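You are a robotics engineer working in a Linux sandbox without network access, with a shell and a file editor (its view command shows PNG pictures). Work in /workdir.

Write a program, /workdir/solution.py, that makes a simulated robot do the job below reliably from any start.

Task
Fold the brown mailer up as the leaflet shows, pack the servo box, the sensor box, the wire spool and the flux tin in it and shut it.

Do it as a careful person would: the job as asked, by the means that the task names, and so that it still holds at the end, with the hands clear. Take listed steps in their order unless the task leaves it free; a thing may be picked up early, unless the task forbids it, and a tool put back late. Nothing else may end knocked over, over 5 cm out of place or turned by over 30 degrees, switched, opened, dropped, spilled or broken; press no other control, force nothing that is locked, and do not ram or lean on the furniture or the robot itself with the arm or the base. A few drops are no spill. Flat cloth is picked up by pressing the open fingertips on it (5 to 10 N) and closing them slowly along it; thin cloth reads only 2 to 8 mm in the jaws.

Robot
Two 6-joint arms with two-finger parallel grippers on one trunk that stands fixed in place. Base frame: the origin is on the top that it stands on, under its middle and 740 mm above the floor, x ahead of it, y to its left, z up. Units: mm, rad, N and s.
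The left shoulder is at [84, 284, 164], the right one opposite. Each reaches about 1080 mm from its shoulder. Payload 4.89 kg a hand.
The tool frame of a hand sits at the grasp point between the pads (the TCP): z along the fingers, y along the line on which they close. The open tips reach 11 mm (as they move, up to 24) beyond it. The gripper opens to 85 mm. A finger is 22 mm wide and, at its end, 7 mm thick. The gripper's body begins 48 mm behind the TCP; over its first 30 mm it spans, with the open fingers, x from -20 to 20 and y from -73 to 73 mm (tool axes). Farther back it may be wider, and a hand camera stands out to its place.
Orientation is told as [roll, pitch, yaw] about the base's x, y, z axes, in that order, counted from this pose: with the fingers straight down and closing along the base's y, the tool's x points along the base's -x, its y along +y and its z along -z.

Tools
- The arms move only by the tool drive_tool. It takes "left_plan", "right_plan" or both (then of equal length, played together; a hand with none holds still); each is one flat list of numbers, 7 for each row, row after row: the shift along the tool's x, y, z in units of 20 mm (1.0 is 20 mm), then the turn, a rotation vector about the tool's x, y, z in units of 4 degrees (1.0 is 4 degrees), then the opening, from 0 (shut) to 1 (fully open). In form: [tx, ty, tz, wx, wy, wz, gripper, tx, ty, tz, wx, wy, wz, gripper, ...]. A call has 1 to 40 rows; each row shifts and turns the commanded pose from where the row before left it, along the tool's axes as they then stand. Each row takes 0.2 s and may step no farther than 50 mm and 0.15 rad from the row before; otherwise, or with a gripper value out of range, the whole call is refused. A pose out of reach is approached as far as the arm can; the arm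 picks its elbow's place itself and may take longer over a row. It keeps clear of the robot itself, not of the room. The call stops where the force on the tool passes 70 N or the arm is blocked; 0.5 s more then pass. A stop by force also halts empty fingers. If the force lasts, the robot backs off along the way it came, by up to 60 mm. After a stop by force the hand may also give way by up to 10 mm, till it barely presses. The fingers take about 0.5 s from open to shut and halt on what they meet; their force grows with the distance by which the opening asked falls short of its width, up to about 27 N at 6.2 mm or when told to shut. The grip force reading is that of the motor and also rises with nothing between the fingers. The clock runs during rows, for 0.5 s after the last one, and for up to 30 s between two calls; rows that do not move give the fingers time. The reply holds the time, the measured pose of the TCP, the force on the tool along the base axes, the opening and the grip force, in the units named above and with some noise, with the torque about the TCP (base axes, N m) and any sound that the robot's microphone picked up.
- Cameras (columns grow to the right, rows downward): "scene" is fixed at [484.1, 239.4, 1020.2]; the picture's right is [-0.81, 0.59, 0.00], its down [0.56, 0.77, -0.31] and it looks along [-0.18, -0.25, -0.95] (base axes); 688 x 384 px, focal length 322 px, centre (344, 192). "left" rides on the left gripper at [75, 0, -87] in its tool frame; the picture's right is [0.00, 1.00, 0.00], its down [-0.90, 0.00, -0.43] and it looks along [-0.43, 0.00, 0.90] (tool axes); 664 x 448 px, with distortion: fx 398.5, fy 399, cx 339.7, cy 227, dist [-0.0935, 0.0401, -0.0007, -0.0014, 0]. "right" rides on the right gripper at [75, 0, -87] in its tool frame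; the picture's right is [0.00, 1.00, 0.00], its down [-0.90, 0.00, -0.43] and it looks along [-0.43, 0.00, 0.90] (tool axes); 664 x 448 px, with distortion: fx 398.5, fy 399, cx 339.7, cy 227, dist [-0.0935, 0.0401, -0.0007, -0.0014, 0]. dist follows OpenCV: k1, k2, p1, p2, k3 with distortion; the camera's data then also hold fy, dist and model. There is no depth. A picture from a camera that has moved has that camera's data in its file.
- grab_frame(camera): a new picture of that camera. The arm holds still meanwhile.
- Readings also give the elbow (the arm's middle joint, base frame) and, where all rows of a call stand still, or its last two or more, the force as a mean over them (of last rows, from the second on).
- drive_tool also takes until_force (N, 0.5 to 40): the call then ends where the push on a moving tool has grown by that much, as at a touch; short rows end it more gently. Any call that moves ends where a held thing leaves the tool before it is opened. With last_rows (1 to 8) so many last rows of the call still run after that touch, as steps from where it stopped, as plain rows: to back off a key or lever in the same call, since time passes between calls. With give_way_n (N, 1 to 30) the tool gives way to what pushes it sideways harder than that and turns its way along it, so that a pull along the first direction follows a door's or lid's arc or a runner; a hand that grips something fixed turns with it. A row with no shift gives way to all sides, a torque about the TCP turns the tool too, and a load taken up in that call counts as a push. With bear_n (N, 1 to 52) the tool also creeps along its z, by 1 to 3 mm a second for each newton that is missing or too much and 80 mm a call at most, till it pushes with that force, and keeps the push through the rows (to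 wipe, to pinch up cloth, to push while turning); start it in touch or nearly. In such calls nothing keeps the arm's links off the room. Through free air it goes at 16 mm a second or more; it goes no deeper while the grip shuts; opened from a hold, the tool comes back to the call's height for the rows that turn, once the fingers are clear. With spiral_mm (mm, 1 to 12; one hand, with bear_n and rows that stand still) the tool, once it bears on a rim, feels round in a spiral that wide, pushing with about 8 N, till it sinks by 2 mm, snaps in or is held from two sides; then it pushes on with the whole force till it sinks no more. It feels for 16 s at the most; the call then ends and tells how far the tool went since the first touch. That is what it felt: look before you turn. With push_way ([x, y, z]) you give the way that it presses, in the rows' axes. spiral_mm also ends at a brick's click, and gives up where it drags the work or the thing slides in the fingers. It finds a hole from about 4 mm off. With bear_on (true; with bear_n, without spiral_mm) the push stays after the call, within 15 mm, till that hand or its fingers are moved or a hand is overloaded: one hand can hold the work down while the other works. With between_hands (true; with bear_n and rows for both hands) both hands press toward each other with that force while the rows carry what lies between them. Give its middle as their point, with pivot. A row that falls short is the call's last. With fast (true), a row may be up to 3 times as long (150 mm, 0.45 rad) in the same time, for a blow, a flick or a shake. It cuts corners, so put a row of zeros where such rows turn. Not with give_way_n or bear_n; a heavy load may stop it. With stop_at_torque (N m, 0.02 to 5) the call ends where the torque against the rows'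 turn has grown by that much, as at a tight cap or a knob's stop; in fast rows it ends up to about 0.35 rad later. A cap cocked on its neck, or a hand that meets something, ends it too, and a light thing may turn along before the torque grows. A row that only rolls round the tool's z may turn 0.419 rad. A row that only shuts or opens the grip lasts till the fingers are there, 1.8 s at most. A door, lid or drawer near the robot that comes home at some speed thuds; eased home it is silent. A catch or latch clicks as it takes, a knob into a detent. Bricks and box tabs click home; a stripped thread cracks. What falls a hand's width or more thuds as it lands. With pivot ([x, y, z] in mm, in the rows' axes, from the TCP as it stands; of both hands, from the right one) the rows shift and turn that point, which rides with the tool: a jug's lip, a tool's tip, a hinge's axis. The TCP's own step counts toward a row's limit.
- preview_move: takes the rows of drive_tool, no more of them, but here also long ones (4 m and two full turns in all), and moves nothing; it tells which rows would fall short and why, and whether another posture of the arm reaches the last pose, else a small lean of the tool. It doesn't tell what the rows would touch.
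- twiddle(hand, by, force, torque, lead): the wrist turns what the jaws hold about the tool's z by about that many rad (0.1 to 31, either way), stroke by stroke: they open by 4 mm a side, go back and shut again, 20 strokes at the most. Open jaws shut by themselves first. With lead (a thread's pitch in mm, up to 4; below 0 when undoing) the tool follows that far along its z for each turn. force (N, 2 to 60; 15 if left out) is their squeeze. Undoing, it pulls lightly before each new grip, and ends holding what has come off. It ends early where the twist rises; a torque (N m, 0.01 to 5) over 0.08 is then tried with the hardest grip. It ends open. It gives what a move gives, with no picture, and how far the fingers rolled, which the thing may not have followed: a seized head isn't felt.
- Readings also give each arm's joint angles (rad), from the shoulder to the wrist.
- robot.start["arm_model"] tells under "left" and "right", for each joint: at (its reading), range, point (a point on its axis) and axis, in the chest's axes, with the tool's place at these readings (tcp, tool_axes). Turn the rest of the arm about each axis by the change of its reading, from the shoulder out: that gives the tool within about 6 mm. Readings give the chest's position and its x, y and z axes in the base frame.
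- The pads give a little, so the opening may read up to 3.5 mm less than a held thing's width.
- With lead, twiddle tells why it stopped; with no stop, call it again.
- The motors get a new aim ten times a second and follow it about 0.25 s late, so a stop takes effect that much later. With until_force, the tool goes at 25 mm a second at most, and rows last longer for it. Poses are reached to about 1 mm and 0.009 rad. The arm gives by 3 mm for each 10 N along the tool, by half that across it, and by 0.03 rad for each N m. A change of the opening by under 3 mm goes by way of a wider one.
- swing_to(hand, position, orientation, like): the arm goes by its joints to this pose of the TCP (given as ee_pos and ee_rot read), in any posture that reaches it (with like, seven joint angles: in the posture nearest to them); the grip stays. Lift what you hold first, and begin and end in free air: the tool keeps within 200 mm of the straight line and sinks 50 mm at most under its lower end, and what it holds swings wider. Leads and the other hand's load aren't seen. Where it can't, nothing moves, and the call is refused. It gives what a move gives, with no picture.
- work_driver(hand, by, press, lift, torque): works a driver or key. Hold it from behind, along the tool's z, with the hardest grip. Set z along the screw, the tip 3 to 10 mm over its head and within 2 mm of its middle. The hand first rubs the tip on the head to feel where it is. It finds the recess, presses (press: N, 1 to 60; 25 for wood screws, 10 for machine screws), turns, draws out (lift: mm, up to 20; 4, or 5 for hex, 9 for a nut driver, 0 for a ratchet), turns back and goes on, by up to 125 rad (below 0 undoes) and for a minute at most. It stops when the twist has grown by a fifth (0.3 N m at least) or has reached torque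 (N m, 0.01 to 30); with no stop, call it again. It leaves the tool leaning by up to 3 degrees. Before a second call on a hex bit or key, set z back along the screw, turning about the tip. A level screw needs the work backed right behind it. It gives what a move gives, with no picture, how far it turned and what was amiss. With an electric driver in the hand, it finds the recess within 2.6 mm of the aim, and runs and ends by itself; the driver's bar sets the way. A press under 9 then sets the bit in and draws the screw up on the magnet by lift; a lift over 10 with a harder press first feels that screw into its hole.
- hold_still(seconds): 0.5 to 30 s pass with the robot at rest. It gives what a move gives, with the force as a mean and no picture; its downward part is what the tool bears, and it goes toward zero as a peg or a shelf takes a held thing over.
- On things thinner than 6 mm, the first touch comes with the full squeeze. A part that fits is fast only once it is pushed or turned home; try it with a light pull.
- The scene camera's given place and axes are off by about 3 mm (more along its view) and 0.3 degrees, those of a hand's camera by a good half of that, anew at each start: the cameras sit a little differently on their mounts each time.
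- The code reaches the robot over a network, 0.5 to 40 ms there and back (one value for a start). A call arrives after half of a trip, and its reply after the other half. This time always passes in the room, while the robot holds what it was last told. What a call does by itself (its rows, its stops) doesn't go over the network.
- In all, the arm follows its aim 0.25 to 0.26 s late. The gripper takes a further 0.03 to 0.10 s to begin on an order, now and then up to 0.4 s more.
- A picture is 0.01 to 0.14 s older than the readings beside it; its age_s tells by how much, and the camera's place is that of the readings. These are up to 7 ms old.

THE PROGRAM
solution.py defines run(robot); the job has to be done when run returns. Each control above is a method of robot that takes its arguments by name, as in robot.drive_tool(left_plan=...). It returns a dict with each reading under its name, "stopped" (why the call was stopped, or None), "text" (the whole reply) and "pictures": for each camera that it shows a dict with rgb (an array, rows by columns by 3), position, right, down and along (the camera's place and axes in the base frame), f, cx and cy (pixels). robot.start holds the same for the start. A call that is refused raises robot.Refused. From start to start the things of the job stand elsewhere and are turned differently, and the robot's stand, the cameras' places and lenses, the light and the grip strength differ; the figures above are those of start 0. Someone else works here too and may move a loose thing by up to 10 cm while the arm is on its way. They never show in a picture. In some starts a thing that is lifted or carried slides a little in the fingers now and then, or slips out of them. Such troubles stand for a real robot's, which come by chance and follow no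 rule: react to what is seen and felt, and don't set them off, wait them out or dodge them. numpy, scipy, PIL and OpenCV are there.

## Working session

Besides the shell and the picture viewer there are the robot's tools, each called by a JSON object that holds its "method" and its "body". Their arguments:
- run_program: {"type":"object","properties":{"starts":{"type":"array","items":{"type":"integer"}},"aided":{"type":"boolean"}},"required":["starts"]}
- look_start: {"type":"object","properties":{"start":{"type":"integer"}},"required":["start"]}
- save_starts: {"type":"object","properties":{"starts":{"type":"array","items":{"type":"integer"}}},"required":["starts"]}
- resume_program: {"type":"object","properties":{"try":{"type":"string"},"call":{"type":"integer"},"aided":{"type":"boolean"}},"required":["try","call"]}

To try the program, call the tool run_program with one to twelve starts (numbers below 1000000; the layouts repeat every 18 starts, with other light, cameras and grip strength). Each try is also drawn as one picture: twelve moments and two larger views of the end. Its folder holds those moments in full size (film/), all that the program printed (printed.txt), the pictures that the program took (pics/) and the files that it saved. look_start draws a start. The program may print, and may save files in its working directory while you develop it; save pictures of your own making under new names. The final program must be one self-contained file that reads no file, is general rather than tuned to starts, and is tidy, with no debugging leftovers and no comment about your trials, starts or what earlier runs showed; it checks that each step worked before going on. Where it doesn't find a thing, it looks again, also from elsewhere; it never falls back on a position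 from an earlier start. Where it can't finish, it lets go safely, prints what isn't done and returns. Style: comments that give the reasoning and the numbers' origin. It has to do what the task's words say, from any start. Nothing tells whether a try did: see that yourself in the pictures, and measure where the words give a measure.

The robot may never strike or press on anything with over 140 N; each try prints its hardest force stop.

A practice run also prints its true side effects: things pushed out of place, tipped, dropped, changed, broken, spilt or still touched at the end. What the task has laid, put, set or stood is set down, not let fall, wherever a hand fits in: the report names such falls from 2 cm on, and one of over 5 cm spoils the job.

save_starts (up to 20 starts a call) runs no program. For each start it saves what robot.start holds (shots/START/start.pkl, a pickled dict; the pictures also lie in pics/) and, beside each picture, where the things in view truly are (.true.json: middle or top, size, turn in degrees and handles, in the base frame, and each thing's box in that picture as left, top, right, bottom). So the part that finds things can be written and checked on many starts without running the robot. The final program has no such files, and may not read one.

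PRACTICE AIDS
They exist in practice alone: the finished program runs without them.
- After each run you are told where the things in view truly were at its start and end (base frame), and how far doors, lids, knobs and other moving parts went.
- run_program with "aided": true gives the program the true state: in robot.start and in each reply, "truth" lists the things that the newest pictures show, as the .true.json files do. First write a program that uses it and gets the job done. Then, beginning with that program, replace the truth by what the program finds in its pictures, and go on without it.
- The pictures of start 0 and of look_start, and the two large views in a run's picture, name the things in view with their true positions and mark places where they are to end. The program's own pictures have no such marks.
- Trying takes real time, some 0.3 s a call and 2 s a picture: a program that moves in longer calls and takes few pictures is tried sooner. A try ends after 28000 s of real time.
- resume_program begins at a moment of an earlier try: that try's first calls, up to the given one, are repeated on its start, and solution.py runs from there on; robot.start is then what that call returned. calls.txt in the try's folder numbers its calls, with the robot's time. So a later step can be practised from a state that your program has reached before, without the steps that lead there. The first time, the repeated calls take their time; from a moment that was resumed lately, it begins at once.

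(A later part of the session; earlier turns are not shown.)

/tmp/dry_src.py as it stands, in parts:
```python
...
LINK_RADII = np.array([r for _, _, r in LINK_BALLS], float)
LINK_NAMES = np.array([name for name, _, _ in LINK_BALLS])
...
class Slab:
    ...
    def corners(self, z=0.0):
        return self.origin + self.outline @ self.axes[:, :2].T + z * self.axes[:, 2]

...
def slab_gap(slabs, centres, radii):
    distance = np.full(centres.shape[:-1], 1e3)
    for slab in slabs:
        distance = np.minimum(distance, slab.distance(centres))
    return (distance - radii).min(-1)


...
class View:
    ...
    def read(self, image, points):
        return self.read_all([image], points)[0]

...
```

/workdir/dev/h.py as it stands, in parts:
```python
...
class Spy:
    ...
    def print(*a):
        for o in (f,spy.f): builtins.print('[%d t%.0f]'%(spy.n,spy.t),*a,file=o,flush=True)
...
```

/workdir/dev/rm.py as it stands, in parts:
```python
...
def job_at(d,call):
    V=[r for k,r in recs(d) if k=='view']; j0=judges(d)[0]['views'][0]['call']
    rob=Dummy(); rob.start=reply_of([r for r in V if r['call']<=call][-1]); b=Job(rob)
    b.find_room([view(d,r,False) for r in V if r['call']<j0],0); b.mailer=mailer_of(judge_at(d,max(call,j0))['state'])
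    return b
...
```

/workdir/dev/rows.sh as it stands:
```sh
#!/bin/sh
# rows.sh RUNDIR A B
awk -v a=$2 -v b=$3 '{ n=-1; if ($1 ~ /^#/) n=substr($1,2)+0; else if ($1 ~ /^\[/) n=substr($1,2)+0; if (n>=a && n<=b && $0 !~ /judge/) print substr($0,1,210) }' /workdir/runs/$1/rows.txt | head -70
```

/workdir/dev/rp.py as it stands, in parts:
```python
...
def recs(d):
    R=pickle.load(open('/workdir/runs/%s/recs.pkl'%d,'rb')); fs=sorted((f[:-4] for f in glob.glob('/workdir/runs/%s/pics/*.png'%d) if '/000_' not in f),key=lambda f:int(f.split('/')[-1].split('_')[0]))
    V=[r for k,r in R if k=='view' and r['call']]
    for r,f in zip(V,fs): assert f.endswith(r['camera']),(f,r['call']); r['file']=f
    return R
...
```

```bash
cd /workdir && cat src/20_arm.py src/40_plan.py src/70_bench.py
```

```text
# ---------------------------------------------------------------------------- the arms
# Link lengths and joint ranges are those of robot.start["arm_model"]. The left arm is
# the right one's mirror image, so the formulas are written for the right one.
ARM_BASE = np.array([60.0, -420.0, 164.0])
UPPER_ARM, FOREARM, SIDE_STEP, WRIST_STEP, WRIST_TO_TCP = 425.0, 392.0, 134.0, 100.0, 242.0
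JOINT_RANGE = np.array([[-2.967, 2.967], [-1.658, 1.954], [0.035, 2.862],
                        [-1.151, 4.764], [-2.967, 2.967], [-3.054, 3.054]])
MIRROR = {"right": np.ones(3), "left": np.array([1.0, -1.0, 1.0])}
FULL_OPENING, FOOT_RADIUS = 85.0, 75.0


def _arm_plane(q1):
    zero = np.zeros_like(q1)
    return (np.stack([np.cos(q1), np.sin(q1), zero], -1),
            np.stack([-np.sin(q1), np.cos(q1), zero], -1))


def _dot(a, b):
    return np.einsum("...i,...i", a, b)


def inverse_kinematics(hand, p, R):
    """Joint angles (elbow up) for arrays of TCP poses, and the slack that is left to the
    nearest joint stop or stretched posture (rad; below 0 if the pose is out of reach)."""
    m = MIRROR[hand]
    x, z = R[..., 0] * m, R[..., 2] * m
    w = p * m - WRIST_TO_TCP * z - ARM_BASE
    radius = np.hypot(w[..., 0], w[..., 1])
    q1 = np.arctan2(w[..., 1], w[..., 0]) - np.arcsin(SIDE_STEP / np.maximum(radius, 140))
    out, side = _arm_plane(q1)
    q5 = np.arccos(np.clip(_dot(z, side), -1, 1))
    pitch = np.arctan2(-_dot(z, out), -z[..., 2])
    step = out * np.cos(pitch)[..., None] - EZ * np.sin(pitch)[..., None]
    q6 = np.arctan2(_dot(x, np.cross(step, z)), -_dot(x, step))
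    a, b = _dot(w - WRIST_STEP * step, out), (w - WRIST_STEP * step)[..., 2]
    cos3 = (a * a + b * b - UPPER_ARM ** 2 - FOREARM ** 2) / (2 * UPPER_ARM * FOREARM)
    q3 = np.arccos(np.clip(cos3, -1, 1))
    q2 = np.arctan2(a, b) - np.arctan2(FOREARM * np.sin(q3), UPPER_ARM + FOREARM * np.cos(q3))
    q = np.stack([q1, q2, q3, q2 + q3 - pitch, q5, q6], -1)
    return q, np.minimum(joint_slack(q), (radius - 175) / 100)


def joint_slack(q):
    stops = np.minimum(q - JOINT_RANGE[:, 0], JOINT_RANGE[:, 1] - q).min(-1) - 0.06
    # With a straight elbow or wrist, or the wrist over the shoulder, small tool steps need fast joints.
    _, q2, q3, q4, q5, _ = np.moveaxis(q, -1, 0)
    outward = UPPER_ARM * np.sin(q2) + FOREARM * np.sin(q2 + q3) + WRIST_STEP * np.cos(q2 + q3 - q4)
    return np.minimum.reduce([stops, q3 - 0.4, 1.2 - np.abs(q5 - np.pi / 2), (outward - 50) / 100])


# The links are wrapped in balls: (link, place along it from 0 to 1, radius). Those at the joints
# are as big as preview_move shows the robot to count them.
LINK_BALLS = ([("foot", t, 72) for t in (0.15, 0.55, 1)] + [("shoulder", 0.5, 72), ("shoulder", 1.05, 82)]
              + [("upper", t, 52) for t in np.linspace(0.15, 0.85, 6)]
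              + [("elbow", -0.03, 80), ("elbow", 0.45, 60), ("elbow", 0.9, 60)]
              + [("fore", t, 42) for t in np.linspace(0.15, 0.87, 7)]
              + [("wrist1", -0.02, 64), ("wrist1", 0.45, 45), ("wrist1", 1, 45)]
              + [("wrist2", t, 45) for t in (-0.25, 0.4, 1)]
              + [("flange", t, 44) for t in (-0.15, 0.5)])
LINK_RADII = np.array([r for _, _, r in LINK_BALLS], float)
LINK_NAMES = np.array([name for name, _, _ in LINK_BALLS])
LINK_ENDS = {"foot": (0, 1), "shoulder": (1, 2), "upper": (2, 3), "elbow": (3, 4), "fore": (4, 5),
             "wrist1": (5, 6), "wrist2": (6, 7), "flange": (7, 8)}
LINK_WEIGHTS = np.array([(1 - t) * np.eye(9)[LINK_ENDS[name][0]] + t * np.eye(9)[LINK_ENDS[name][1]]
                         for name, t, _ in LINK_BALLS])
LOW_LINKS = np.isin(LINK_NAMES, ("foot", "shoulder", "upper"))
FIXED_LINKS = LINK_NAMES == "foot"
WRIST_LINKS = np.isin(LINK_NAMES, ("wrist1", "wrist2", "flange"))


def forward_kinematics(hand, q):
    """TCP position, tool axes and the centres of the link balls for arrays of joint angles."""
    q1, q2, q3, q4, q5, q6 = (q[..., i, None] for i in range(6))
    out, side = _arm_plane(q[..., 0])
    pitch = q2 + q3 - q4
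    step = out * np.cos(pitch) - EZ * np.sin(pitch)
    z = side * np.cos(q5) - (out * np.sin(pitch) + EZ * np.cos(pitch)) * np.sin(q5)
    x = np.cross(step, z) * np.sin(q6) - step * np.cos(q6)
    base = ARM_BASE + 0 * out
    shoulder = base + 138 * side
    upper_end = shoulder + UPPER_ARM * (out * np.sin(q2) + EZ * np.cos(q2))
    elbow = upper_end - 131 * side
    wrist1 = elbow + FOREARM * (out * np.sin(q2 + q3) + EZ * np.cos(q2 + q3))
    wrist2 = wrist1 + 127 * side
    wrist3 = wrist2 + WRIST_STEP * step
    balls = LINK_WEIGHTS @ np.stack([base * [1, 1, 0], base, shoulder, upper_end, elbow, wrist1, wrist2, wrist3,
                                     wrist3 + 100 * z], -2)
    m = MIRROR[hand]
    x, z, p = x * m, z * m, (wrist3 + WRIST_TO_TCP * z) * m
    return p, np.stack([x, np.cross(z, x), z], -1), balls * m


def tip_reach(opening):
    """How far the fingertips stand beyond the TCP: they swing on links 57 mm long, from
    11 mm when open to 24 mm when shut."""
    return 10.9 + (np.sqrt(57.15 ** 2 - (opening / 2 - 4.9) ** 2) - 43.04) * 0.942


PAD_BALLS = 12  # the first balls of the gripper are its pads, which are meant to touch things


@functools.lru_cache(64)
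def gripper_balls(opening):
    """Centres (tool axes) and radii of balls that wrap the gripper and its camera."""
    y, e = opening / 2, tip_reach(opening)
    swing = 0.8 * (1 - opening / FULL_OPENING)
    knuckle = np.array([0, 30.6 + 31.5 * np.cos(swing), -84 + 28 * np.sin(swing), 14])
    heel = np.array([0, y + 24, e - 58, 13])
    finger = [(x, y + dy, e - back, r) for dy, back, r in ((3, 4.5, 4.5), (7, 15, 7), (7, 30, 8))
              for x in (r - 11, 11 - r)]
    finger += [(0, y + 15, e - 47, 13.5), heel, (heel + knuckle) / 2, knuckle]
    finger += [(x, (y + 21) / 2, (e - 122) / 2, 12) for x in (-8, 8)] + [(0, 22, -84, 20)]
    balls = [(x, s * across, z, r) for x, across, z, r in finger for s in (-1, 1)]
    balls += [(0, 0, -68, 18), (0, 0, -120, 41), (0, 0, -160, 42), (-40, 0, -92, 21), (-40, 0, -112, 21),
              (80, 0, -92, 23), (52, 0, -112, 15)]
    balls = np.array(balls, float)
    return balls[:, :3], balls[:, 3]


@functools.lru_cache(64)
def rough_gripper_balls(opening):
    """A few bigger balls, for first siftings."""
    y = opening / 2
    balls = np.array([(0, s * across, z, r) for s in (-1, 1) for across, z, r in ((y + 5, -8, 13), (y / 2 + 32, -58, 20))]
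                     + [(0, 0, -115, 43), (0, 0, -160, 42), (-38, 0, -102, 23), (80, 0, -92, 23)], float)
    return balls[:, :3], balls[:, 3]


def place_gripper(p, R, opening, rough=False):
    centres, radii = (rough_gripper_balls if rough else gripper_balls)(opening)
    return p[..., None, :] + centres @ np.swapaxes(R, -1, -2), radii


def ball_gap(a, ra, b, rb):
    """Least gap between two sets of balls (their leading dimensions broadcast)."""
    # One product gives all the squared distances: (a, a.a, 1) times (-2b, 1, b.b).
    left, right = np.ones(a.shape[:-1] + (5,), np.float32), np.ones(b.shape[:-2] + (5, b.shape[-2]), np.float32)
    left[..., :3], left[..., 3] = a, _dot(a, a)
    right[..., :3, :], right[..., 4, :] = -2 * np.swapaxes(b, -1, -2), _dot(b, b)
    gaps = (left.reshape(-1, 5) @ right).reshape(a.shape[:-1] + rb.shape) if b.ndim == 2 else left @ right
    gaps = np.sqrt(np.abs(gaps, out=gaps), out=gaps).reshape(gaps.shape[:-2] + (len(ra) * len(rb),))
    gaps -= (ra[:, None] + rb).astype(np.float32).ravel()
    return gaps.min(-1).astype(float)


# ---------------------------------------------------------------------------- keeping clear
# Gaps to be kept (mm). The robot stops an arm short of its own parts, so these need more
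# room than the contact alone would.
ROOM_GAP, CARD_GAP, SELF_GAP, HANDS_GAP = 15.0, 3.0, 18.0, 14.0
LEAFLET_GAP = 32.0  # for hands in travel: its upper corners are known to about 15 mm only
CEILING = 930.0  # the arms stay below the scene camera where it hangs over the table

# The camera mast between the arms: a foot and a bracket (balls), and a pole that leans backward.
MAST_FOOT = np.array([(0, 0, 20, 54), (0, 0, 60, 40), (-60, 0, 95, 32), (-20, 0, 95, 32), (25, 0, 95, 32)], float)
POLE_START, POLE_WAY, POLE_RADIUS = np.array([-12.0, 0, 110]), unit([-0.245, 0, 1]), 22.0
# The part of an arm that cannot make way for the other one.
SHOULDER = np.array([(*ARM_BASE[:2], 40, FOOT_RADIUS), (*ARM_BASE, 95)])
POLE_DEPTH = 7.0  # the robot counts the pole as deeper toward the back than it looks


def mast_gap(centres, radii):
    offset = centres - POLE_START
    offset = offset - np.maximum(offset @ POLE_WAY, 0)[..., None] * POLE_WAY
    pole = length(offset - offset[..., :1].clip(-POLE_DEPTH, 0) * EX) - POLE_RADIUS - radii
    return np.minimum(pole.min(-1), ball_gap(centres, radii, MAST_FOOT[:, :3], MAST_FOOT[:, 3]))


def shoulder_block(points):
    """From 0 to 1: how far some points stand in the circle that a shoulder sweeps (216 mm wide of its axis,
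    100 mm above the table). An arm cannot turn past them."""
    high = points[points[:, 2] > 85]
    nearest = np.hypot(high[:, 0] - ARM_BASE[0], np.abs(high[:, 1]) + ARM_BASE[1]).min(initial=np.inf)
    return np.clip((240 - nearest) / 15, 0, 1)


class Room:
    """The table top, the walls, and the things that stand on the table, all as slabs."""

    def __init__(self, table, walls, things):
        self.table, self.walls, self.things = table, walls, things
        self.caution = 0.0  # added to the gaps to the robot's own parts, which the robot itself watches too
        self.turn_limit = {hand: self._turn_limit(hand) for hand in HANDS}

    def _turn_limit(self, hand):
        """The angle at which an arm that turns inward would meet something with its shoulder. It cannot get beyond."""
        q, shoulder = np.outer(np.arange(0, 3.1, 0.03), np.eye(6)[0]), LINK_NAMES == "shoulder"
        gaps = slab_gap(self.things, forward_kinematics(hand, q)[2][:, shoulder], LINK_RADII[shoulder])
        return q[gaps < ROOM_GAP / 2, 0].min(initial=np.inf)

    def on_table(self, points):
        """How far points lie inside the table's edges."""
        return (self.table.offsets - ((points - self.table.origin) @ self.table.axes[:, :2]) @ self.table.normals.T).min(-1)

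    def card_slack(self, points):
        """By how much arrays of the mailer's rim points keep more than the due gap to what stands about.
        Flat card passes under the feet of the mast and the arms."""
        radii = np.full(points.shape[-2], ROOM_GAP * 0.8)
        slack = slab_gap(self.walls + self.things, points, radii)
        raised = points.reshape(-1, len(radii), 3)[0, :, 2] > 2 * CARD
        if not raised.any():
            return slack
        points, radii = points[..., raised, :], radii[raised]
        feet = np.hypot(points[..., 0] - ARM_BASE[0], np.abs(points[..., 1]) + ARM_BASE[1]) - FOOT_RADIUS - radii
        return np.minimum.reduce([slack, feet.min(-1), mast_gap(points, radii)])

    def arm_slack(self, hand, q, opening, rough=False):
        """By how much arrays of postures keep more than the due gaps to the room and to the
        arm's own links (mm); also their balls, those of the gripper first."""
        p, R, links = forward_kinematics(hand, q)
        grip, grip_radii = place_gripper(p, R, opening, rough)
        balls, radii = np.concatenate([grip, links], -2), np.r_[grip_radii, LINK_RADII]
        none = np.zeros(len(grip_radii), bool)
        moving, low, far = ~np.r_[none, FIXED_LINKS], np.r_[none, LOW_LINKS], np.r_[~none, WRIST_LINKS]
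        moving_balls, moving_radii, self_gap = balls[..., moving, :], radii[moving], SELF_GAP + self.caution
        slack = np.minimum.reduce([
            slab_gap(self.walls, moving_balls, moving_radii) - ROOM_GAP,
            slab_gap(self.things, moving_balls, moving_radii) - ROOM_GAP / 2,
            (moving_balls[..., 2] - moving_radii)[..., 4 if rough else PAD_BALLS:].min(-1) - CARD_GAP,
            mast_gap(moving_balls, moving_radii) - ROOM_GAP - self.caution,
            ball_gap(moving_balls, moving_radii, SHOULDER[:, :3] * MIRROR[OTHER[hand]], SHOULDER[:, 3]) - self_gap,
            ball_gap(balls[..., far, :], radii[far], balls[..., low, :], radii[low]) - self_gap,
            CEILING - (moving_balls[..., 2] + moving_radii).max(-1),
            np.where(q[..., 0] > self.turn_limit[hand], 200 * (self.turn_limit[hand] - q[..., 0]), np.inf),
            100 * joint_slack(q)])
        return slack, balls, radii

    def pose_slack(self, hand, p, R, opening, rough=False):
        q, reach = inverse_kinematics(hand, p, R)
        slack, balls, radii = self.arm_slack(hand, q, opening, rough)
        return np.minimum(slack, 100 * reach), q, balls, radii


# Roughly how far (mm) the outermost part moves when each joint turns by 1 rad.
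JOINT_SWEEP = np.array([700.0, 750, 550, 300, 260, 110])


def joint_line(a, b, spacing):
    steps = int(np.ceil(length((b - a) * JOINT_SWEEP) / spacing)) + 1
    return a + np.linspace(0, 1, steps + 1)[:, None] * (b - a)


def any_postures(rng, count, low, high):
    """Random postures of any stretch, with the hand more or less downward and the first and last joints between two postures'."""
    q = rng.uniform([low[0], -1.3, 0.5, -1.0, 0.7, low[5]], [high[0], 0.9, 2.7, 1.0, 2.45, high[5]], (count, 6))
    q[:, 3] += q[:, 1] + q[:, 2]
    return q[joint_slack(q) > 0]


class Route:
    """The search for postures from start to goal, joined by straight lines in joint space, along which slack_of stays positive."""

    def __init__(self, hand, start, goal, slack_of):
        self.hand, self.ends, self.slack_of = hand, np.array([start, goal]), slack_of
        self.end_slack, self.rng = np.minimum(slack_of(self.ends) - 1, 0), np.random.default_rng(0)

    def free(self, q):
        """An end that is in a tight spot may be left or entered as long as it gets no tighter, and soon wider."""
        beyond = np.maximum(length((q[..., None, :] - self.ends) * JOINT_SWEEP) - 140, 0)
        return self.slack_of(q) >= (self.end_slack + beyond / 5).min(-1).clip(max=0)

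    def clear(self, a, b):
        line = joint_line(a, b, 14)
        return self.free(line[::6]).all() and self.free(line).all()

    def near_postures(self, count, spread):
        """Random postures above and beside the straight way."""
        rng, (start, goal) = self.rng, self.ends
        p, R, _ = forward_kinematics(self.hand, start + rng.uniform(-0.3, 1.3, (count, 1)).clip(0, 1) * (goal - start))
        p = p + rng.normal(size=(count, 3)) * 60 * spread + EZ * rng.uniform(0, 200, (count, 1))
        R = Rotation.from_rotvec(rng.normal(size=(count, 3)) * 0.15 * spread).as_matrix() @ R
        q, reach = inverse_kinematics(self.hand, p, R)
        return q[reach > 0]

    def by_stopovers(self):
        """A lazy road map: the shortest chain of stopovers is tried, and its blocked legs are struck out."""
        q = self.near_postures(120, 1.0)
        nodes, tried = np.vstack([self.ends, q[self.slack_of(q) > 5]]), set()
        cost = length((nodes[:, None] - nodes) * JOINT_SWEEP) + 60
        for _ in range(120):
            before = dijkstra(cost, indices=1, return_predecessors=True)[1]
            if before[0] < 0:
                break
            chain = [0]
            while chain[-1] != 1:
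                chain.append(before[chain[-1]])
            for i, j in zip(chain, chain[1:]):
                if (i, j) not in tried and not self.clear(nodes[i], nodes[j]):
                    cost[i, j] = cost[j, i] = 0
                    break
                tried.add((i, j))
            else:
                return list(nodes[chain])
        return None

    def by_trees(self, trail):
        """A tree of paths grows from each end toward random postures, till the two can be joined. Out of
        a tight corner the way back is often the only one, so the first tree begins with the arm's trail."""
        def nearest(tree, q):
            distances = length((q[:, None] - np.array([path[-1] for path in tree])) * JOINT_SWEEP)
            return [tree[i] for i in distances.argmin(1)], distances.min(1)

        trees = [[self.ends[0]]], [[self.ends[1]]]
        for q in reversed(trail):
            if self.clear(trees[0][-1][-1], q):
                trees[0].append(trees[0][-1] + [q])
        wider = np.array([0.7, 0, 0, 0, 0, 1.5])
        for side in (0, 1) * 25:
            aims = np.vstack([self.near_postures(20, 2.0), any_postures(self.rng, 25, self.ends.min(0) - wider, self.ends.max(0) + wider)])
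            paths, distances = nearest(trees[side], aims)
            tips = np.array([path[-1] for path in paths])
            lines = tips[:, None] + np.arange(1, 21)[:, None] * ((aims - tips) * 14 / distances[:, None])[:, None]
            steps = np.cumprod(self.free(lines), axis=1).sum(1)
            grown = [path + [line[count - 2]] for path, line, count in zip(paths, lines, steps) if count > 3]
            trees[side].extend(grown)
            others, distances = nearest(trees[1 - side], np.array([path[-1] for path in grown]).reshape(-1, 6))
            for i in np.argsort(distances)[:8]:
                if self.clear(grown[i][-1], others[i][-1]):
                    return self.straightened((grown[i] + others[i][::-1])[::1 - 2 * side])
        return None

    def straightened(self, path):
        if len(path) < 3:
            return path
        last = next((k for k in range(len(path) - 1, 1, -1) if self.clear(path[0], path[k])), 1)
        return path[:1] + self.straightened(path[last:])


def find_path(hand, start, goal, slack_of, trail, detours=True):
    route = Route(hand, start, goal, slack_of)
    if route.clear(start, goal):
        return [start, goal]
    return (route.by_stopovers() or route.by_trees(trail)) if detours else None

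# ---------------------------------------------------------------------------- getting about
LOAD_RADIUS = np.array([42.0])  # round the middle of the pads, enough for any of the things to pack
HOMES = np.array(list(itertools.product((150.0, 300, 450), (-280, -420, -560), (330, 430))))  # for the right hand


class Bench:
    """The robot at its table: gets the hands about."""

    def __init__(self, robot):
        self.arms, self.rng = Arms(robot), np.random.default_rng(2)
        self.room = self.leaflet = self.mailer = self.holding = None

    def slack_function(self, hand, opening, alone=False):
        other = self.arms.balls(OTHER[hand])
        other = [part[-len(LINK_RADII):][FIXED_LINKS] for part in other] if alone else other
        card = list(self.mailer.slabs().values()) if self.mailer else []
        gripper = np.zeros(len(gripper_balls(opening)[1]), bool)
        moving, outer = ~np.r_[gripper, FIXED_LINKS], ~np.r_[gripper, LOW_LINKS]

        def slack_of(q):
            slack, balls, radii = self.room.arm_slack(hand, q, opening)
            if self.arms.carrying == hand:
                load = balls[..., :PAD_BALLS, :].mean(-2, keepdims=True)
                slack = np.minimum(slack, slab_gap(card + self.room.things, load, LOAD_RADIUS))
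            # Work may lie closer to the leaflet than travel should, so a lack of that gap counts for less.
            past_leaflet = slab_gap([self.leaflet], balls[..., outer, :], radii[outer]) - LEAFLET_GAP
            return np.minimum.reduce([slack, ball_gap(balls, radii, *other) - HANDS_GAP - 6 - self.room.caution,
                                      np.maximum(past_leaflet, past_leaflet / 4),
                                      slab_gap(card, balls[..., moving, :], radii[moving]) - 12])
        return slack_of

    def path_to(self, hand, p, R, opening, alone=False, detours=True):
        goal, reach = inverse_kinematics(hand, p, R)
        slack_of = self.slack_function(hand, max(opening, self.arms.opening[hand]), alone)
        if reach < 0 or slack_of(goal) < -12:
            return None
        return find_path(hand, self.arms.joints(hand), goal, slack_of, self.arms.trail[hand], detours)

    def travel(self, hand, p, R, opening):
        """Take a hand through free air to a pose; the other arm makes way if need be."""
        path = self.path_to(hand, p, R, opening)
        if path is None and not self.holding:
            wanted = self.path_to(hand, p, R, opening, alone=True)
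            if wanted:
                line = np.vstack([joint_line(a, b, 90) for a, b in zip(wanted, wanted[1:])])
                self.park(OTHER[hand], self.room.arm_slack(hand, line, opening, rough=True)[1:])
                path = self.path_to(hand, p, R, opening)
        if path is None:
            raise NoWay(f"the {hand} arm has no free way")
        self.arms.follow(hand, path, opening, rest=2)

    def park(self, hand, *keep_off):
        """Take an arm to the nearest posture that is well clear of some sets of balls."""
        arms = self.arms
        now, opening = arms.joints(hand), arms.opening[hand]
        balls = np.vstack([np.column_stack([b.reshape(-1, 3), np.resize(r, b.size // 3)]) for b, r in keep_off])
        balls = np.vstack([balls, balls + [0, 0, 70, 0]])  # an arm that hangs just over the other one boxes it in
        balls = balls[np.unique(np.round(balls / 25), axis=0, return_index=True)[1]]

        def gap_at(q):
            own, radii = self.room.arm_slack(hand, q, opening, rough=True)[1:]
            moving = length(own - ARM_BASE * MIRROR[hand] * [1, 1, 0.5]) > 125
            return ball_gap(own[moving], radii[moving], balls[:, :3], balls[:, 3])

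        if gap_at(now) > 45:
            return
        (p, R), rng, slack_of = arms.aim[hand], self.rng, self.slack_function(hand, opening)
        R = np.array([R, tool_axes(np.degrees(np.arctan2(R[1, 0], R[0, 0])))] * 150)
        p = p + rng.normal(size=(300, 3)) * [200, 200, 0] + EZ * rng.uniform(0, 350, (300, 1))
        for _ in range(5):
            q, reach = inverse_kinematics(hand, p, R)
            q = q[(reach > 0.05) & (slack_of(q) > 3)]
            gap = np.array([gap_at(posture) for posture in q])
            cost = length((q - now) * JOINT_SWEEP) + 8 * np.maximum(80 - gap, 0) + 15 * np.maximum(20 - slack_of(q), 0)
            for i in [i for i in np.argsort(cost) if gap[i] > HANDS_GAP + 15][:3]:
                path = find_path(hand, now, q[i], slack_of, arms.trail[hand])
                if path:
                    return arms.follow(hand, path)
            # Nothing nearby will do, so the search goes on round the clearest postures so far, and anywhere.
            q = q[np.argsort(-gap)[:15]].repeat(40, 0)
            p, R, _ = forward_kinematics(hand, np.vstack([q + 0.25 * rng.normal(size=q.shape), any_postures(rng, 2000, *JOINT_RANGE.T)]))
        raise NoWay(f"the {hand} arm cannot make way")

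    def clear_away(self, hand, *keep_off):
        """Park an arm; if the other one has it boxed in, that one draws back first."""
        try:
            self.park(hand, *keep_off)
        except Trouble:
            balls, radii = self.arms.balls(hand)
            self.park(OTHER[hand], (balls, radii + 90))
            self.park(hand, *keep_off)

    def rise_over_leaflet(self, hand):
        """A hand may begin so close to the leaflet, even astride of its edge, that straight up is its only safe way."""
        lack = LEAFLET_SLOPE[2] + 2 * LEAFLET_GAP + tip_reach(FULL_OPENING) - self.arms.aim[hand][0][2]
        if lack > 0 and slab_gap([self.leaflet], *self.arms.balls(hand)) < 2 * LEAFLET_GAP:
            self.arms.shift(hand, lack * EZ, step=15)

    def go_home(self, hand):
        """Take an arm to a plain posture in open air on its own side, from which most ways are free."""
        arms, p = self.arms, HOMES * MIRROR[hand]
        q, reach = inverse_kinematics(hand, p, np.broadcast_to(TOOL_DOWN, (len(p), 3, 3)))
        slack_of = self.slack_function(hand, arms.opening[hand])
        slack = np.minimum(slack_of(q), 100 * reach)
        for i in np.argsort(-slack)[:2]:
            path = slack[i] > 0 and find_path(hand, arms.joints(hand), q[i], slack_of, arms.trail[hand])
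            if path:
                return arms.follow(hand, path)

    def swept(self, hand, move):
        return self.room.pose_slack(hand, *self.mailer.to_base(move.p, move.R), move.opening)[2:]
```

```bash
cd /workdir && cat dev/rm.py; sed -n 1,200p dev/h.py
```

```text
# rebuild the room and arm state of a run from its saved pictures
exec(open('/workdir/dev/rp.py').read())
class Dummy: pass
def q_from_balls(hand,balls):
    n=len(gripper_balls(85.)[1])+len(LINK_RADII); b=balls[:n] if hand=='left' else balls[n:]
    g=b[:-len(LINK_RADII)].astype(float); w=float(length(g[0]-g[1])-6); c=gripper_balls(round(w,1))[0]
    R=Rotation.align_vectors(g-g.mean(0),c-c.mean(0))[0].as_matrix(); p=g.mean(0)-R@c.mean(0)
    return p,R,inverse_kinematics(hand,p,R)[0],w
def reply_of(r):
    l={'time':0,'text':'','stopped':None}
    for h in HANDS:
        p,R,q,w=q_from_balls(h,r['balls'])
        l.update({h+'_ee_pos':p,h+'_ee_rot':Rotation.from_matrix(R@TOOL_DOWN).as_euler('xyz'),h+'_gripper_width':w,h+'_joint angles':np.insert(q,2,0),h+'_force':np.zeros(3)})
    return l
def job_at(d,call):
    V=[r for k,r in recs(d) if k=='view']; j0=judges(d)[0]['views'][0]['call']
    rob=Dummy(); rob.start=reply_of([r for r in V if r['call']<=call][-1]); b=Job(rob)
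    b.find_room([view(d,r,False) for r in V if r['call']<j0],0); b.mailer=mailer_of(judge_at(d,max(call,j0))['state'])
    return b
sys.path.insert(0,'/workdir/dev'); import fake,types
def make_drivable(b):
    f=fake.Fake.__new__(fake.Fake); f.S=types.SimpleNamespace(**globals()); f.l=b.arms.reply; b.arms.robot=f
def set_things(b,d,call):
    T={t['name']:t for k,r in recs(d) if k=='view' and r['call']<=call for t in r['truth']}
    for t in b.things: t.place=np.r_[T[t.name]['centre'][:2],T[t.name]['yaw']]

# ======== dev harness
import time, pickle, traceback, builtins, os, resource
np.set_printoptions(precision=1,suppress=True,linewidth=220)
TN={'front':'front wall','back':'back wall','lid':'lid','tuck':'tuck flap'}
for s_,w_ in ((1,'right'),(-1,'left')):
    for a_,b_ in (('front ear','front ear'),('back ear','back ear'),('wing','lid wing'),('outer','outer wall'),('top','wall top'),('inner','inner wall')): TN[a_,s_]=w_+' '+b_
SHORT={k:(k if isinstance(k,str) else ''.join(w[0] for w in k[0].split())+'+-'[k[1]<0]) for k in TN}
class Enough(BaseException): pass
class Spy:
    def __init__(s,robot):
        s.r=robot; s.start=robot.start; s.Refused=robot.Refused; s.T={}; s.seen=set(); s.note(robot.start); s.b=None; s.n=0; s.told={}; s.h='left'; s.t=robot.start['time']; s.f=open('rows.txt','w')
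    def note(s,l):
        s.seen=set()
        for t in l.get('truth',[]): s.T[t['name']]=t; s.seen.add(t['name'])
        return l
    def folds(s): return ' '.join('%s=%d'%(SHORT[k],s.T['brown mailer '+n]['now']) for k,n in TN.items() if 'brown mailer '+n in s.T and s.told.get(k,0)!=round(s.T['brown mailer '+n]['now']) and not s.told.update({k:round(s.T['brown mailer '+n]['now'])}))
    def __getattr__(s,name):
        f=getattr(s.r,name)
        def g(**k):
            if s.t>STOP_T: raise Enough()
            l=s.note(f(**k)); s.n+=1; s.t=l.get('time',s.t)
            if name=='preview_move' and 'fall short' in l['text']: print('    PREVIEW',l['text'][:400].replace('\n',' '))
            if name in('drive_tool','hold_still'):
                h=s.h='left' if 'left_plan' in k else 'right' if 'right_plan' in k else s.h; m=s.b.mailer or Mailer(0,0,0); t=s.T.get('brown mailer',{})
                F=np.array(l.get(h+'_mean force',l[h+'_force']))
                builtins.print(' #%d %s t%.0f'%(s.n,h[0],l['time']),m.from_base(np.array(l[h+'_ee_pos'])),'F',F@m.axes,'w%.1f'%l[h+'_gripper_width'],s.folds(),'H',np.array(l[OTHER[h]+'_force'])@m.axes,m.from_base(np.array(t.get('centre',[0,0,0])))[:2],'%.0f'%wrap(t.get('yaw',0)-m.yaw),t.get('tilt') or '',(l['stopped'] or '')[:110],[x for x in l['text'].split('\n') if 'lick' in x or 'hear' in x or 'thud' in x] or '',file=s.f,flush=True)
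            return l
        return g
_run=run
def run(robot):
    global print
    f=open('log.txt','w'); spy=Spy(robot); recs=[]; t0=time.time()
    def print(*a):
        for o in (f,spy.f): builtins.print('[%d t%.0f]'%(spy.n,spy.t),*a,file=o,flush=True)
    def true_mailer(b):
        t=spy.T.get('brown mailer')
        return t and Mailer(t['centre'][0],t['centre'][1],t['yaw'],{**b.mailer.folds,**{k:spy.T['brown mailer '+n]['now'] for k,n in TN.items() if 'brown mailer '+n in spy.seen}})
    def compare(b,tag,names=()):
        m=true_mailer(b)
        if not m: return print('   ',tag,b.mailer.place,' '.join('%s=%.0f'%(SHORT[k],b.mailer.folds[k]) for k in names))
        e=np.r_[m.from_base(b.mailer.origin)[:2],wrap(b.mailer.yaw-m.yaw)]; d={k:b.mailer.folds[k]-m.folds[k] for k in TN}
        fast=[k for k in held_fast(m.folds) if k in held_fast(b.mailer.folds)]
        bad=length(e[:2])>4 or abs(e[2])>2.5 or any(abs(d[k])>10 for k in TN if k not in fast)
        print('   ',tag,'err',e,' '.join('%s=%.0f(%+.0f)'%(SHORT[k],m.folds[k],d[k]) for k in TN if k in names or abs(d[k])>4 and k not in fast),'BAD' if bad else '')
        if bad and OVERRIDE: b.adopt(state_of(m))
    def wrap_method(cls,name):
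        def deco(g):
            old=getattr(cls,name); setattr(cls,name,lambda *a,**k:g(old,*a,**k))
        return deco
    @wrap_method(Lookout,'__init__')
    def _(old,b,r): spy.b=b; b.mailer=None; old(b,r)
    @wrap_method(Lookout,'view')
    def _(old,b,camera,picture=None):
        v=old(b,camera,picture); B=[b.arms.balls(h) for h in HANDS]
        v.rec=dict(call=0 if picture else spy.n,camera=camera,balls=np.vstack([B[0][0],B[1][0]]).astype('f4'),radii=np.r_[B[0][1],B[1][1]].astype('f4'),mount=b.mounts[camera].copy(),truth=[spy.T[n] for n in spy.seen],leaflet=b.leaflet and b.leaflet.corners(),board=b.board and b.board.corners(4),pose=b.arms.pose(camera) if camera!='scene' else None)
        recs.append(('view',v.rec)); return v
    @wrap_method(Lookout,'judge')
    def _(old,b,views,guesses,limits,spread):
        t=time.process_time(); fit=old(b,views,guesses,limits,spread); m=true_mailer(b)
        recs.append(('judge',dict(views=[v.rec for v in views],guesses=guesses,limits=limits,spread=spread,state=fit.state,truth=m and state_of(m))))
        print('      judge',[v.rec['call'] for v in views],views[-1].camera,'match %.2f stray %.2f'%(fit.match,stray_share(views,fit.state)),'sig',fit.sigma[:3],[round(float(fit.sigma[SLOT[n]]),1) for n in limits],'%.1fs'%(time.process_time()-t)); return fit
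    @wrap_method(Lookout,'look')
    def _(old,b,outcomes=({},),limits=None,**k):
        try: old(b,outcomes,limits,**k)
        except Trouble as e:
            print('    LOOK FAILED',e)
            if not OVERRIDE: raise
        compare(b,'look',list(limits or ()))
    @wrap_method(Lookout,'glance')
    def _(old,b,hand):
        was=b.mailer.place
        prior=state_of(b.mailer)
        try: return old(b,hand)
        finally:
            m=true_mailer(b); recs.append(('glance',dict(view=[r for k,r in recs if k=='view'][-1],prior=prior,truth=m and state_of(m))))
            compare(b,'glance %s moved %s'%(last_match[0],b.mailer.place-was))
    global borne_out
    last_match=['']; old_borne=borne_out
    def borne_out(views,fit,match): last_match[0]='m%.2f s%.2f'%(fit.match,stray_share(views,fit.state)); return old_borne(views,fit,match)
    @wrap_method(Lookout,'find_room')
    def _(old,b,views,margin):
        r=old(b,views,margin); T=spy.T; ax=lambda s:np.degrees(np.arctan2(s.axes[1,0],s.axes[0,0]))
        tr=lambda key:[(np.array(t['centre'][:2]),t['yaw']) for n,t in T.items() if key in n and 'centre' in t][:1]
        print('    room',r,'table',b.room.table.origin[:2],'%.0f'%ax(b.room.table),'leaflet',(b.leaflet.origin+96*heading(ax(b.leaflet)+90))[:2],'%.0f'%ax(b.leaflet),tr('leaflet'),'board',b.board.origin[:2],'%.0f'%ax(b.board),tr('board'),'blank',b.mailer.place); return r
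    @wrap_method(Lookout,'calibrate')
    def _(old,b):
        old(b); print('    mounts',*[np.round(b.mounts[h]*[1,1,1,10,10,10],1) for h in HANDS]); compare(b,'calibrated')
    @wrap_method(Lookout,'note_things')
    def _(old,b,view,things=None,enough=SEEN):
        found=old(b,view,things,enough); out=[]
        for t in things or b.things:
            T=spy.T.get(t.name)
            if t in found: out.append('%s %s'%(t.name[:4],'%s/%s'%(t.place,t.foot) if not T else np.r_[t.place[:2]-T['centre'][:2],0 if t.round else wrap(t.place[2]-T['yaw'],180),t.foot+t.height/2-T['centre'][2]]))
            elif things: out.append(t.name[:4]+' MISSED')
            if things and T and t.foot==CARD: out.append('in box at %s %.0f'%(true_mailer(b).from_base(np.array(T['centre'])),wrap(T['yaw']-b.mailer.yaw,180)))
        print('    things',view.rec['call'],view.camera,*out); return found
    @wrap_method(Thing,'slide_in')
    def _(old,t,view,p,R):
        r=old(t,view,p,R); T=spy.T.get(t.name); print('    slide_in',r,T and (np.array(T['centre'])-p)@R); return r
    @wrap_method(Lookout,'might_be')
    def _(old,b,a): n=spy.n; r=old(b,a); print('    might_be',r,'calls',spy.n-n); return r
    @wrap_method(Worker,'slide')
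    def _(old,b,h,g,c): print('  slide',h,'clamp' if g.clamps else 'drag',c[0],c[-1],len(c)); old(b,h,g,c)
    @wrap_method(Worker,'bring_out')
    def _(old,b,t,ag): was=t.place; old(b,t,ag); print('  brought out',was,t.place,b.grasp[1:])
    @wrap_method(Worker,'prepare')
    def _(old,b,task):
        h,m=old(b,task); o=b.holding and b.holding[1]
        print('  prepared',h,m.p[2],m.R[2][:,2]*100,'hold',o and (o.p[3],o.R[3][:,2]*100),'cpu %.0f real %.0f mem %d'%(time.process_time(),time.time()-t0,resource.getrusage(0).ru_maxrss/1e3)); return h,m
    @wrap_method(Job,'stand_clear')
    def _(old,b):
        old(b); spy.grab_frame(camera='scene'); print('FINAL',' '.join('%s=%d'%(SHORT[k],spy.T['brown mailer '+n]['now']) for k,n in TN.items() if 'brown mailer '+n in spy.T))
    try: (RUN or _run)(spy)
    except Enough: print('ENOUGH')
    except Exception: print('CRASH',traceback.format_exc())
    print('END cpu %.0f real %.0f'%(time.process_time(),time.time()-t0),os.getpid(),os.cpu_count())
    pickle.dump(recs,open('recs.pkl','wb'))
```

```bash
cd /workdir && grep -E "^ *(206|240)\b" runs/057_start100/calls.txt | cut -c1-400; grep -E "^ *(506)\b" runs/057_start92/calls.txt | cut -c1-400; dev/rows.sh 057_start98 556 672 | grep -v "^ #" | cut -c1-200; cat dev/moved.py
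```

```text
206 455.1 s drive_tool
240 523.7 s drive_tool
506 1039.0 s drive_tool
[557 t1184]     glance m0.96 s0.00 moved [ 1.5 -0.5  0.1] err [ 1.  -0.6 -0.3]  
[563 t1192]     glance m0.92 s0.01 moved [ 1.2  2.7 -0.2] err [ 1.7  0.5 -0.5]  
[564 t1192]   prepared right [-135.3  109.6  130. ] [ 70.7 -16.6 -68.7] hold (array([ 40. , 109.4, 192.8]), array([   0. ,   -0.4, -100. ])) cpu 51 real 792 mem 245
[564 t1192] fold the left wing
[574 t1233]     look err [ 0.6 -0.2 -0.5] w-=95(+0) 
[574 t1233]   slide left clamp [ 366.5 -225.5  -28.5] [ 310.5 -225.5  271.5] 5
[580 t1249]     glance m0.99 s0.00 moved [-3.3 -0.5 -0.1] err [-2.  -2.2 -0.6]  
[592 t1266]     glance m1.00 s0.00 moved [-0.4 -2.8  0.1] err [ 0.2  0.1 -0.3]  
[600 t1280]     glance m0.96 s0.00 moved [-0.4 -0.2 -0.2] err [ 0.4 -0.3 -0.6]  
[601 t1280]   prepared left [ -8.1 109.1 195.3] [ 34.2  -0.  -94. ] hold (array([104.8,   0. ,  75.2]), array([-37.5,   0. , -92.7])) cpu 55 real 856 mem 245
[601 t1280] bend the tuck flap
[610 t1311]     look err [-0.8 -2.5 -0.5] lid=-21(-2) tuck=58(+3) 
[610 t1311]   slide left clamp [ 308.5 -227.3  -88.5] [ 504.5 -339.3  151.5] 10
[616 t1328]     glance m1.00 s0.00 moved [ 0.8 -3.   0. ] err [ 2.2 -1.8 -0.4]  
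import pickle,sys,numpy as np
for d in sys.argv[1:]:
    last={}
    for k,r in pickle.load(open('/workdir/runs/%s/recs.pkl'%d.split('/')[-1],'rb')):
        if k!='view': continue
        for t in r['truth']:
            n=t['name']
            if n.startswith('brown mailer') or 'centre' not in t: continue
            v=np.r_[t['centre'],t['yaw']]
            if n in last and np.abs(v-last[n][1])[:3].max()>1.5 and n in('mailer leaflet','packing board'): print(d,n,'calls',last[n][0],'-',r['call'],last[n][1],v)
            last[n]=r['call'],v
```

```bash
cd /workdir && cat src/54_room.py | sed -n 1,147p; cat > /tmp/a.py <<'EOF'
exec(open('/workdir/dev/rm.py').read())
d='057_start98'
b=job_at(d,563)
print(b.leaflet.corners())
for k,r in recs(d):
    if k=='view' and 540<r['call']:
        n=len(r['balls'])//2
        out=[]
        for h,s in (('l',slice(0,n)),('r',slice(n,None))):
            g=[float(slab_gap([b.leaflet],r['balls'][s][i:i+1].astype(float),r['radii'][s][i:i+1].astype(float))) for i in range(n)]
            i=int(np.argmin(g)); out.append((h,round(g[i]),LINK_NAMES[i-(n-len(LINK_RADII))] if i>=n-len(LINK_RADII) else i))
        print(r['call'],out)
EOF
python3 /tmp/a.py
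```

```text
# ---------------------------------------------------------------------------- finding the room
# Sizes as measured in the pictures.
TABLE = np.array([850.0, 1200.0])
BOARD, BOARD_TOP = np.array([190.0, 240.0]), 8.0
LEAFLET_WIDTH, LEAFLET_FOOT, LEAFLET_SLOPE = 420.0, 96.0, np.array([0, 170.0, 265.0])
MAP_REACH = 1250.0


def top_view(views, evidence, cell, height=0.0):
    """The views' mean evidence on a level plane, as a square map round the base frame's origin (rows along x)."""
    steps = np.arange(-MAP_REACH, MAP_REACH + cell / 2, cell)
    points = np.stack([*np.meshgrid(steps, steps, indexing="ij"), np.full((len(steps),) * 2, height)], -1)
    total = sum(view.read(evidence(view) * view.free, points) for view in views)
    return total / np.maximum(sum(view.read(view.free, points) for view in views), 1)


def best_place(evidence, cell, outlines, yaws, border=0.0):
    """The (x, y, yaw) at which some outlines gather most evidence on a map while a border round
    them gathers least, and the mean evidence that they gather there."""
    half = int((max(length(np.asarray(o)).max() for o in outlines) + border) / cell) + 2
    rows, columns = [np.flatnonzero((evidence > 0.3).any(axis)) for axis in (1, 0)]
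    if not len(rows):
        return np.zeros(3), 0.0
    corner = np.maximum([rows[0] - half, columns[0] - half], 0)
    evidence, best = evidence[corner[0]:rows[-1] + half, corner[1]:columns[-1] + half].astype(np.float32), (-np.inf,)
    for yaw in yaws:
        shape = np.zeros((2 * half + 1,) * 2, np.float32)
        for outline in outlines:
            corners = (np.asarray(outline) @ turn(EZ, yaw)[:2, :2].T / cell + half)[:, ::-1]
            cv2.fillConvexPoly(shape, np.round(16 * corners).astype(np.int32), 1, shift=4)
        around = cv2.dilate(shape, np.ones((2 * int(border / cell) + 1,) * 2)) - shape
        scores = cv2.filter2D(evidence, -1, shape - 0.7 * around, borderType=cv2.BORDER_CONSTANT) / shape.sum()
        best = max(best, (scores.max(), yaw, np.unravel_index(scores.argmax(), scores.shape)))
    return np.array([*((corner + best[2]) * cell - MAP_REACH), best[1]]), best[0]


def climb(score, start, steps, rounds=4):
    """A local maximum of a function of arrays of places, by grids that get finer."""
    offsets = np.array(sorted(itertools.product((-1, 0, 1), repeat=len(start)), key=np.count_nonzero))
    place, steps = np.array(start, float), np.array(steps, float)
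    for _ in range(40):
        scores = score(place + offsets * steps)
        place = place + offsets[scores.argmax()] * steps
        if scores.argmax() == 0:
            steps, rounds = steps / 2, rounds - 1
            if not rounds:
                break
    return place, scores.max()


def centred(size):
    return rectangle(-size[0] / 2, size[0] / 2, -size[1] / 2, size[1] / 2)


def find_table(views):
    # What is neither green nor brown may still lie on the table, so it counts for less.
    evidence = top_view(views, lambda v: v.green + 0.4 * v.brown - 0.5 * (1 - v.green - v.brown), 10.0)
    yaw = best_place(evidence, 10.0, [centred(TABLE)], range(0, 180, 4))[0][2]
    place = best_place(evidence, 10.0, [centred(TABLE)], yaw + np.arange(-3, 3.1, 0.5))[0]
    return Slab(place * [1, 1, 0], turn(EZ, place[2]), centred(TABLE), 0.0)


def leaflet_slab(place):
    axes = turn(EZ, place[2])
    up = axes @ unit(LEAFLET_SLOPE)
    return Slab(place * [1, 1, 0] - LEAFLET_FOOT * axes[:, 1], np.column_stack([axes[:, 0], up, np.cross(axes[:, 0], up)]),
                rectangle(-LEAFLET_WIDTH / 2, LEAFLET_WIDTH / 2, 0, length(LEAFLET_SLOPE)), 5.0)


def leaflet_points(across, up):
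    """Points of the leaflet's face in its own frame, from shares of its width and its height."""
    return np.outer(np.ravel(across) - 0.5, EX) * LEAFLET_WIDTH + np.outer(up, LEAFLET_SLOPE) - LEAFLET_FOOT * EY


def find_leaflet(views, table):
    """The leaflet leans back on its stand. It has to hide the table wherever that looks white, and nowhere where it looks green."""
    maps = []
    for view in views:
        rays = view.rays(4)
        on_table = view.enlarged(table.distance(view.eye + rays * (view.eye[2] / np.maximum(-rays[..., 2:], 1e-3))) < 1)
        green = view.green * view.free > 0.5
        table_light = np.median(view.light[green]) if green.sum() > 2000 else np.median(view.light) - 0.6
        white = (1 - view.green - view.brown) * ramp(view.light - table_light, 0.2, 0.45)
        maps.append(cv2.GaussianBlur(((white * on_table - 1.5 * view.green) * view.free).astype(np.float32), (0, 0), 3))

    def score(places, count):
        points, axes = placed(places, leaflet_points(*np.meshgrid(*[(np.arange(n) + 0.5) / n for n in (count + count // 3, count)])))
        normals, total = axes @ unit(np.cross(EX, LEAFLET_SLOPE)), 0
        for view, image in zip(views, maps):
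            # Each point stands for as much of the table as its piece of the leaflet hides.
            rays = points - view.eye
            area = np.abs(_dot(rays, normals[:, None])) / length(rays) * np.minimum(view.eye[2] / np.maximum(-rays[..., 2], 1), 2) ** 2
            total = total + (view.read(image, points) * area).mean(1)
        return total

    spots = [table.at(x, y)[:2] for x in np.arange(-330, 331, 44) for y in np.arange(-400, 401, 50)]
    facing = np.degrees(np.arctan2(*table.axes[1::-1, 0])) + 90
    places = np.array([(*spot, facing + side + off) for spot in spots for side in (0, 180) for off in range(-45, 46, 15)])
    starts = places[np.argsort(-score(places, 6))[:4]]
    place, cover = max((climb(lambda p: score(p, 18), start, (20, 20, 6)) for start in starts), key=lambda found: found[1])
    return climb(lambda p: leaflet_edges(views, p), place, (6, 6, 2))[0], cover


def leaflet_edges(views, places):
    """How sharply the table's green ends at the leaflet's edges, for an array of places."""
    total, along = 0, np.linspace(0.03, 0.97, 20)
    for by in (0.006, 0.012, 0.024):
        ends = [np.repeat([inset, 1 - inset], len(along)) for inset in (by, -by)]
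        rims = [placed(places, leaflet_points(np.r_[along, along, end], np.r_[end, along, along]))[0] for end in ends]
        for view in views:
            (inside, inside_free), (outside, outside_free) = [view.read_all([view.green, view.free], rim) for rim in rims]
            total = total + ((outside - inside) * inside_free * outside_free).sum(1)
    return total


def brown_map(views, table, height):
    def evidence(view):
        return view.brown - view.green - 0.3 * (1 - view.green - view.brown)
    steps = np.arange(-MAP_REACH, MAP_REACH + 2.5, 5.0)
    near = table.distance(np.stack([*np.meshgrid(steps, steps, indexing="ij"), np.zeros((len(steps),) * 2)], -1)) < 150
    return top_view(views, evidence, 5.0, height) * near


def find_blank(views, table):
    outlines = [panel[3] for panel in PANELS.values()]
    return best_place(brown_map(views, table, CARD), 5.0, outlines, range(0, 360, 5), 15.0)


def find_board(views, table, mailer):
    for slab in mailer.slabs().values():
        views = [view.without(slab.corners()) for view in views]
    return best_place(brown_map(views, table, BOARD_TOP), 5.0, [centred(BOARD)], range(0, 180, 4), 15.0)


# The table stands in a corner. The building's parts as blocks, measured in the pictures from the table's middle:
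# the ranges toward the wall behind the leaflet, toward the wall at the packing board's end, and upward.
BUILDING = {"back wall": ((425, 1400), (-3000, 3000), (-100, 2000)),
            "side wall": ((-3000, 3000), (600, 1600), (-100, 2000)),
            "shelf": ((193, 425), (-3000, 600), (728, 2000)),
            "window": ((-3000, -355), (550, 600), (215, 2000)),
            "next table's load": ((-425, 425), (-3000, -700), (-100, 110))}


def walls_by(table, leaflet, board):
    signs = np.sign(_dot(table.axes.T[:2], np.array([heading(leaflet[2] + 90), board * [1, 1, 0] - table.origin])))
    return [Slab(table.origin + np.mean(z) * EZ, table.axes, rectangle(*x, *y) * signs, np.ptp(z) / 2) for x, y, z in BUILDING.values()]
[[ 135.8   67.3    0. ]
 [ 473.4 -182.5    0. ]
 [ 574.5  -45.9  265. ]
 [ 236.9  203.9  265. ]]
544 [('l', 70, 19), ('r', 58, 18)]
552 [('l', 70, 19), ('r', 254, np.str_('shoulder'))]
557 [('l', 108, 2), ('r', 254, np.str_('shoulder'))]
563 [('l', 63, 18), ('r', 56, 19)]
571 [('l', 64, 18), ('r', 161, 31)]
574 [('l', 64, 18), ('r', 248, 2)]
580 [('l', 145, np.str_('wrist1')), ('r', 312, np.str_('shoulder'))]
592 [('l', 112, np.str_('wrist1')), ('r', 248, np.str_('shoulder'))]
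600 [('l', 152, 0), ('r', 185, 0)]
610 [('l', 219, np.str_('foot')), ('r', 185, 0)]
616 [('l', 169, np.str_('wrist1')), ('r', 361, np.str_('foot'))]
627 [('l', 99, np.str_('wrist1')), ('r', 361, np.str_('foot'))]
638 [('l', 45, np.str_('wrist1')), ('r', 250, np.str_('shoulder'))]
657 [('l', 98, np.str_('wrist1')), ('r', 228, 5)]
659 [('l', 74, np.str_('wrist1')), ('r', 227, 5)]
661 [('l', 74, np.str_('wrist1')), ('r', 166, 19)]
667 [('l', 74, np.str_('wrist1')), ('r', 249, 1)]
669 [('l', 74, np.str_('wrist1')), ('r', 264, np.str_('shoulder'))]
671 [('l', 74, np.str_('wrist1')), ('r', 247, 1)]
```

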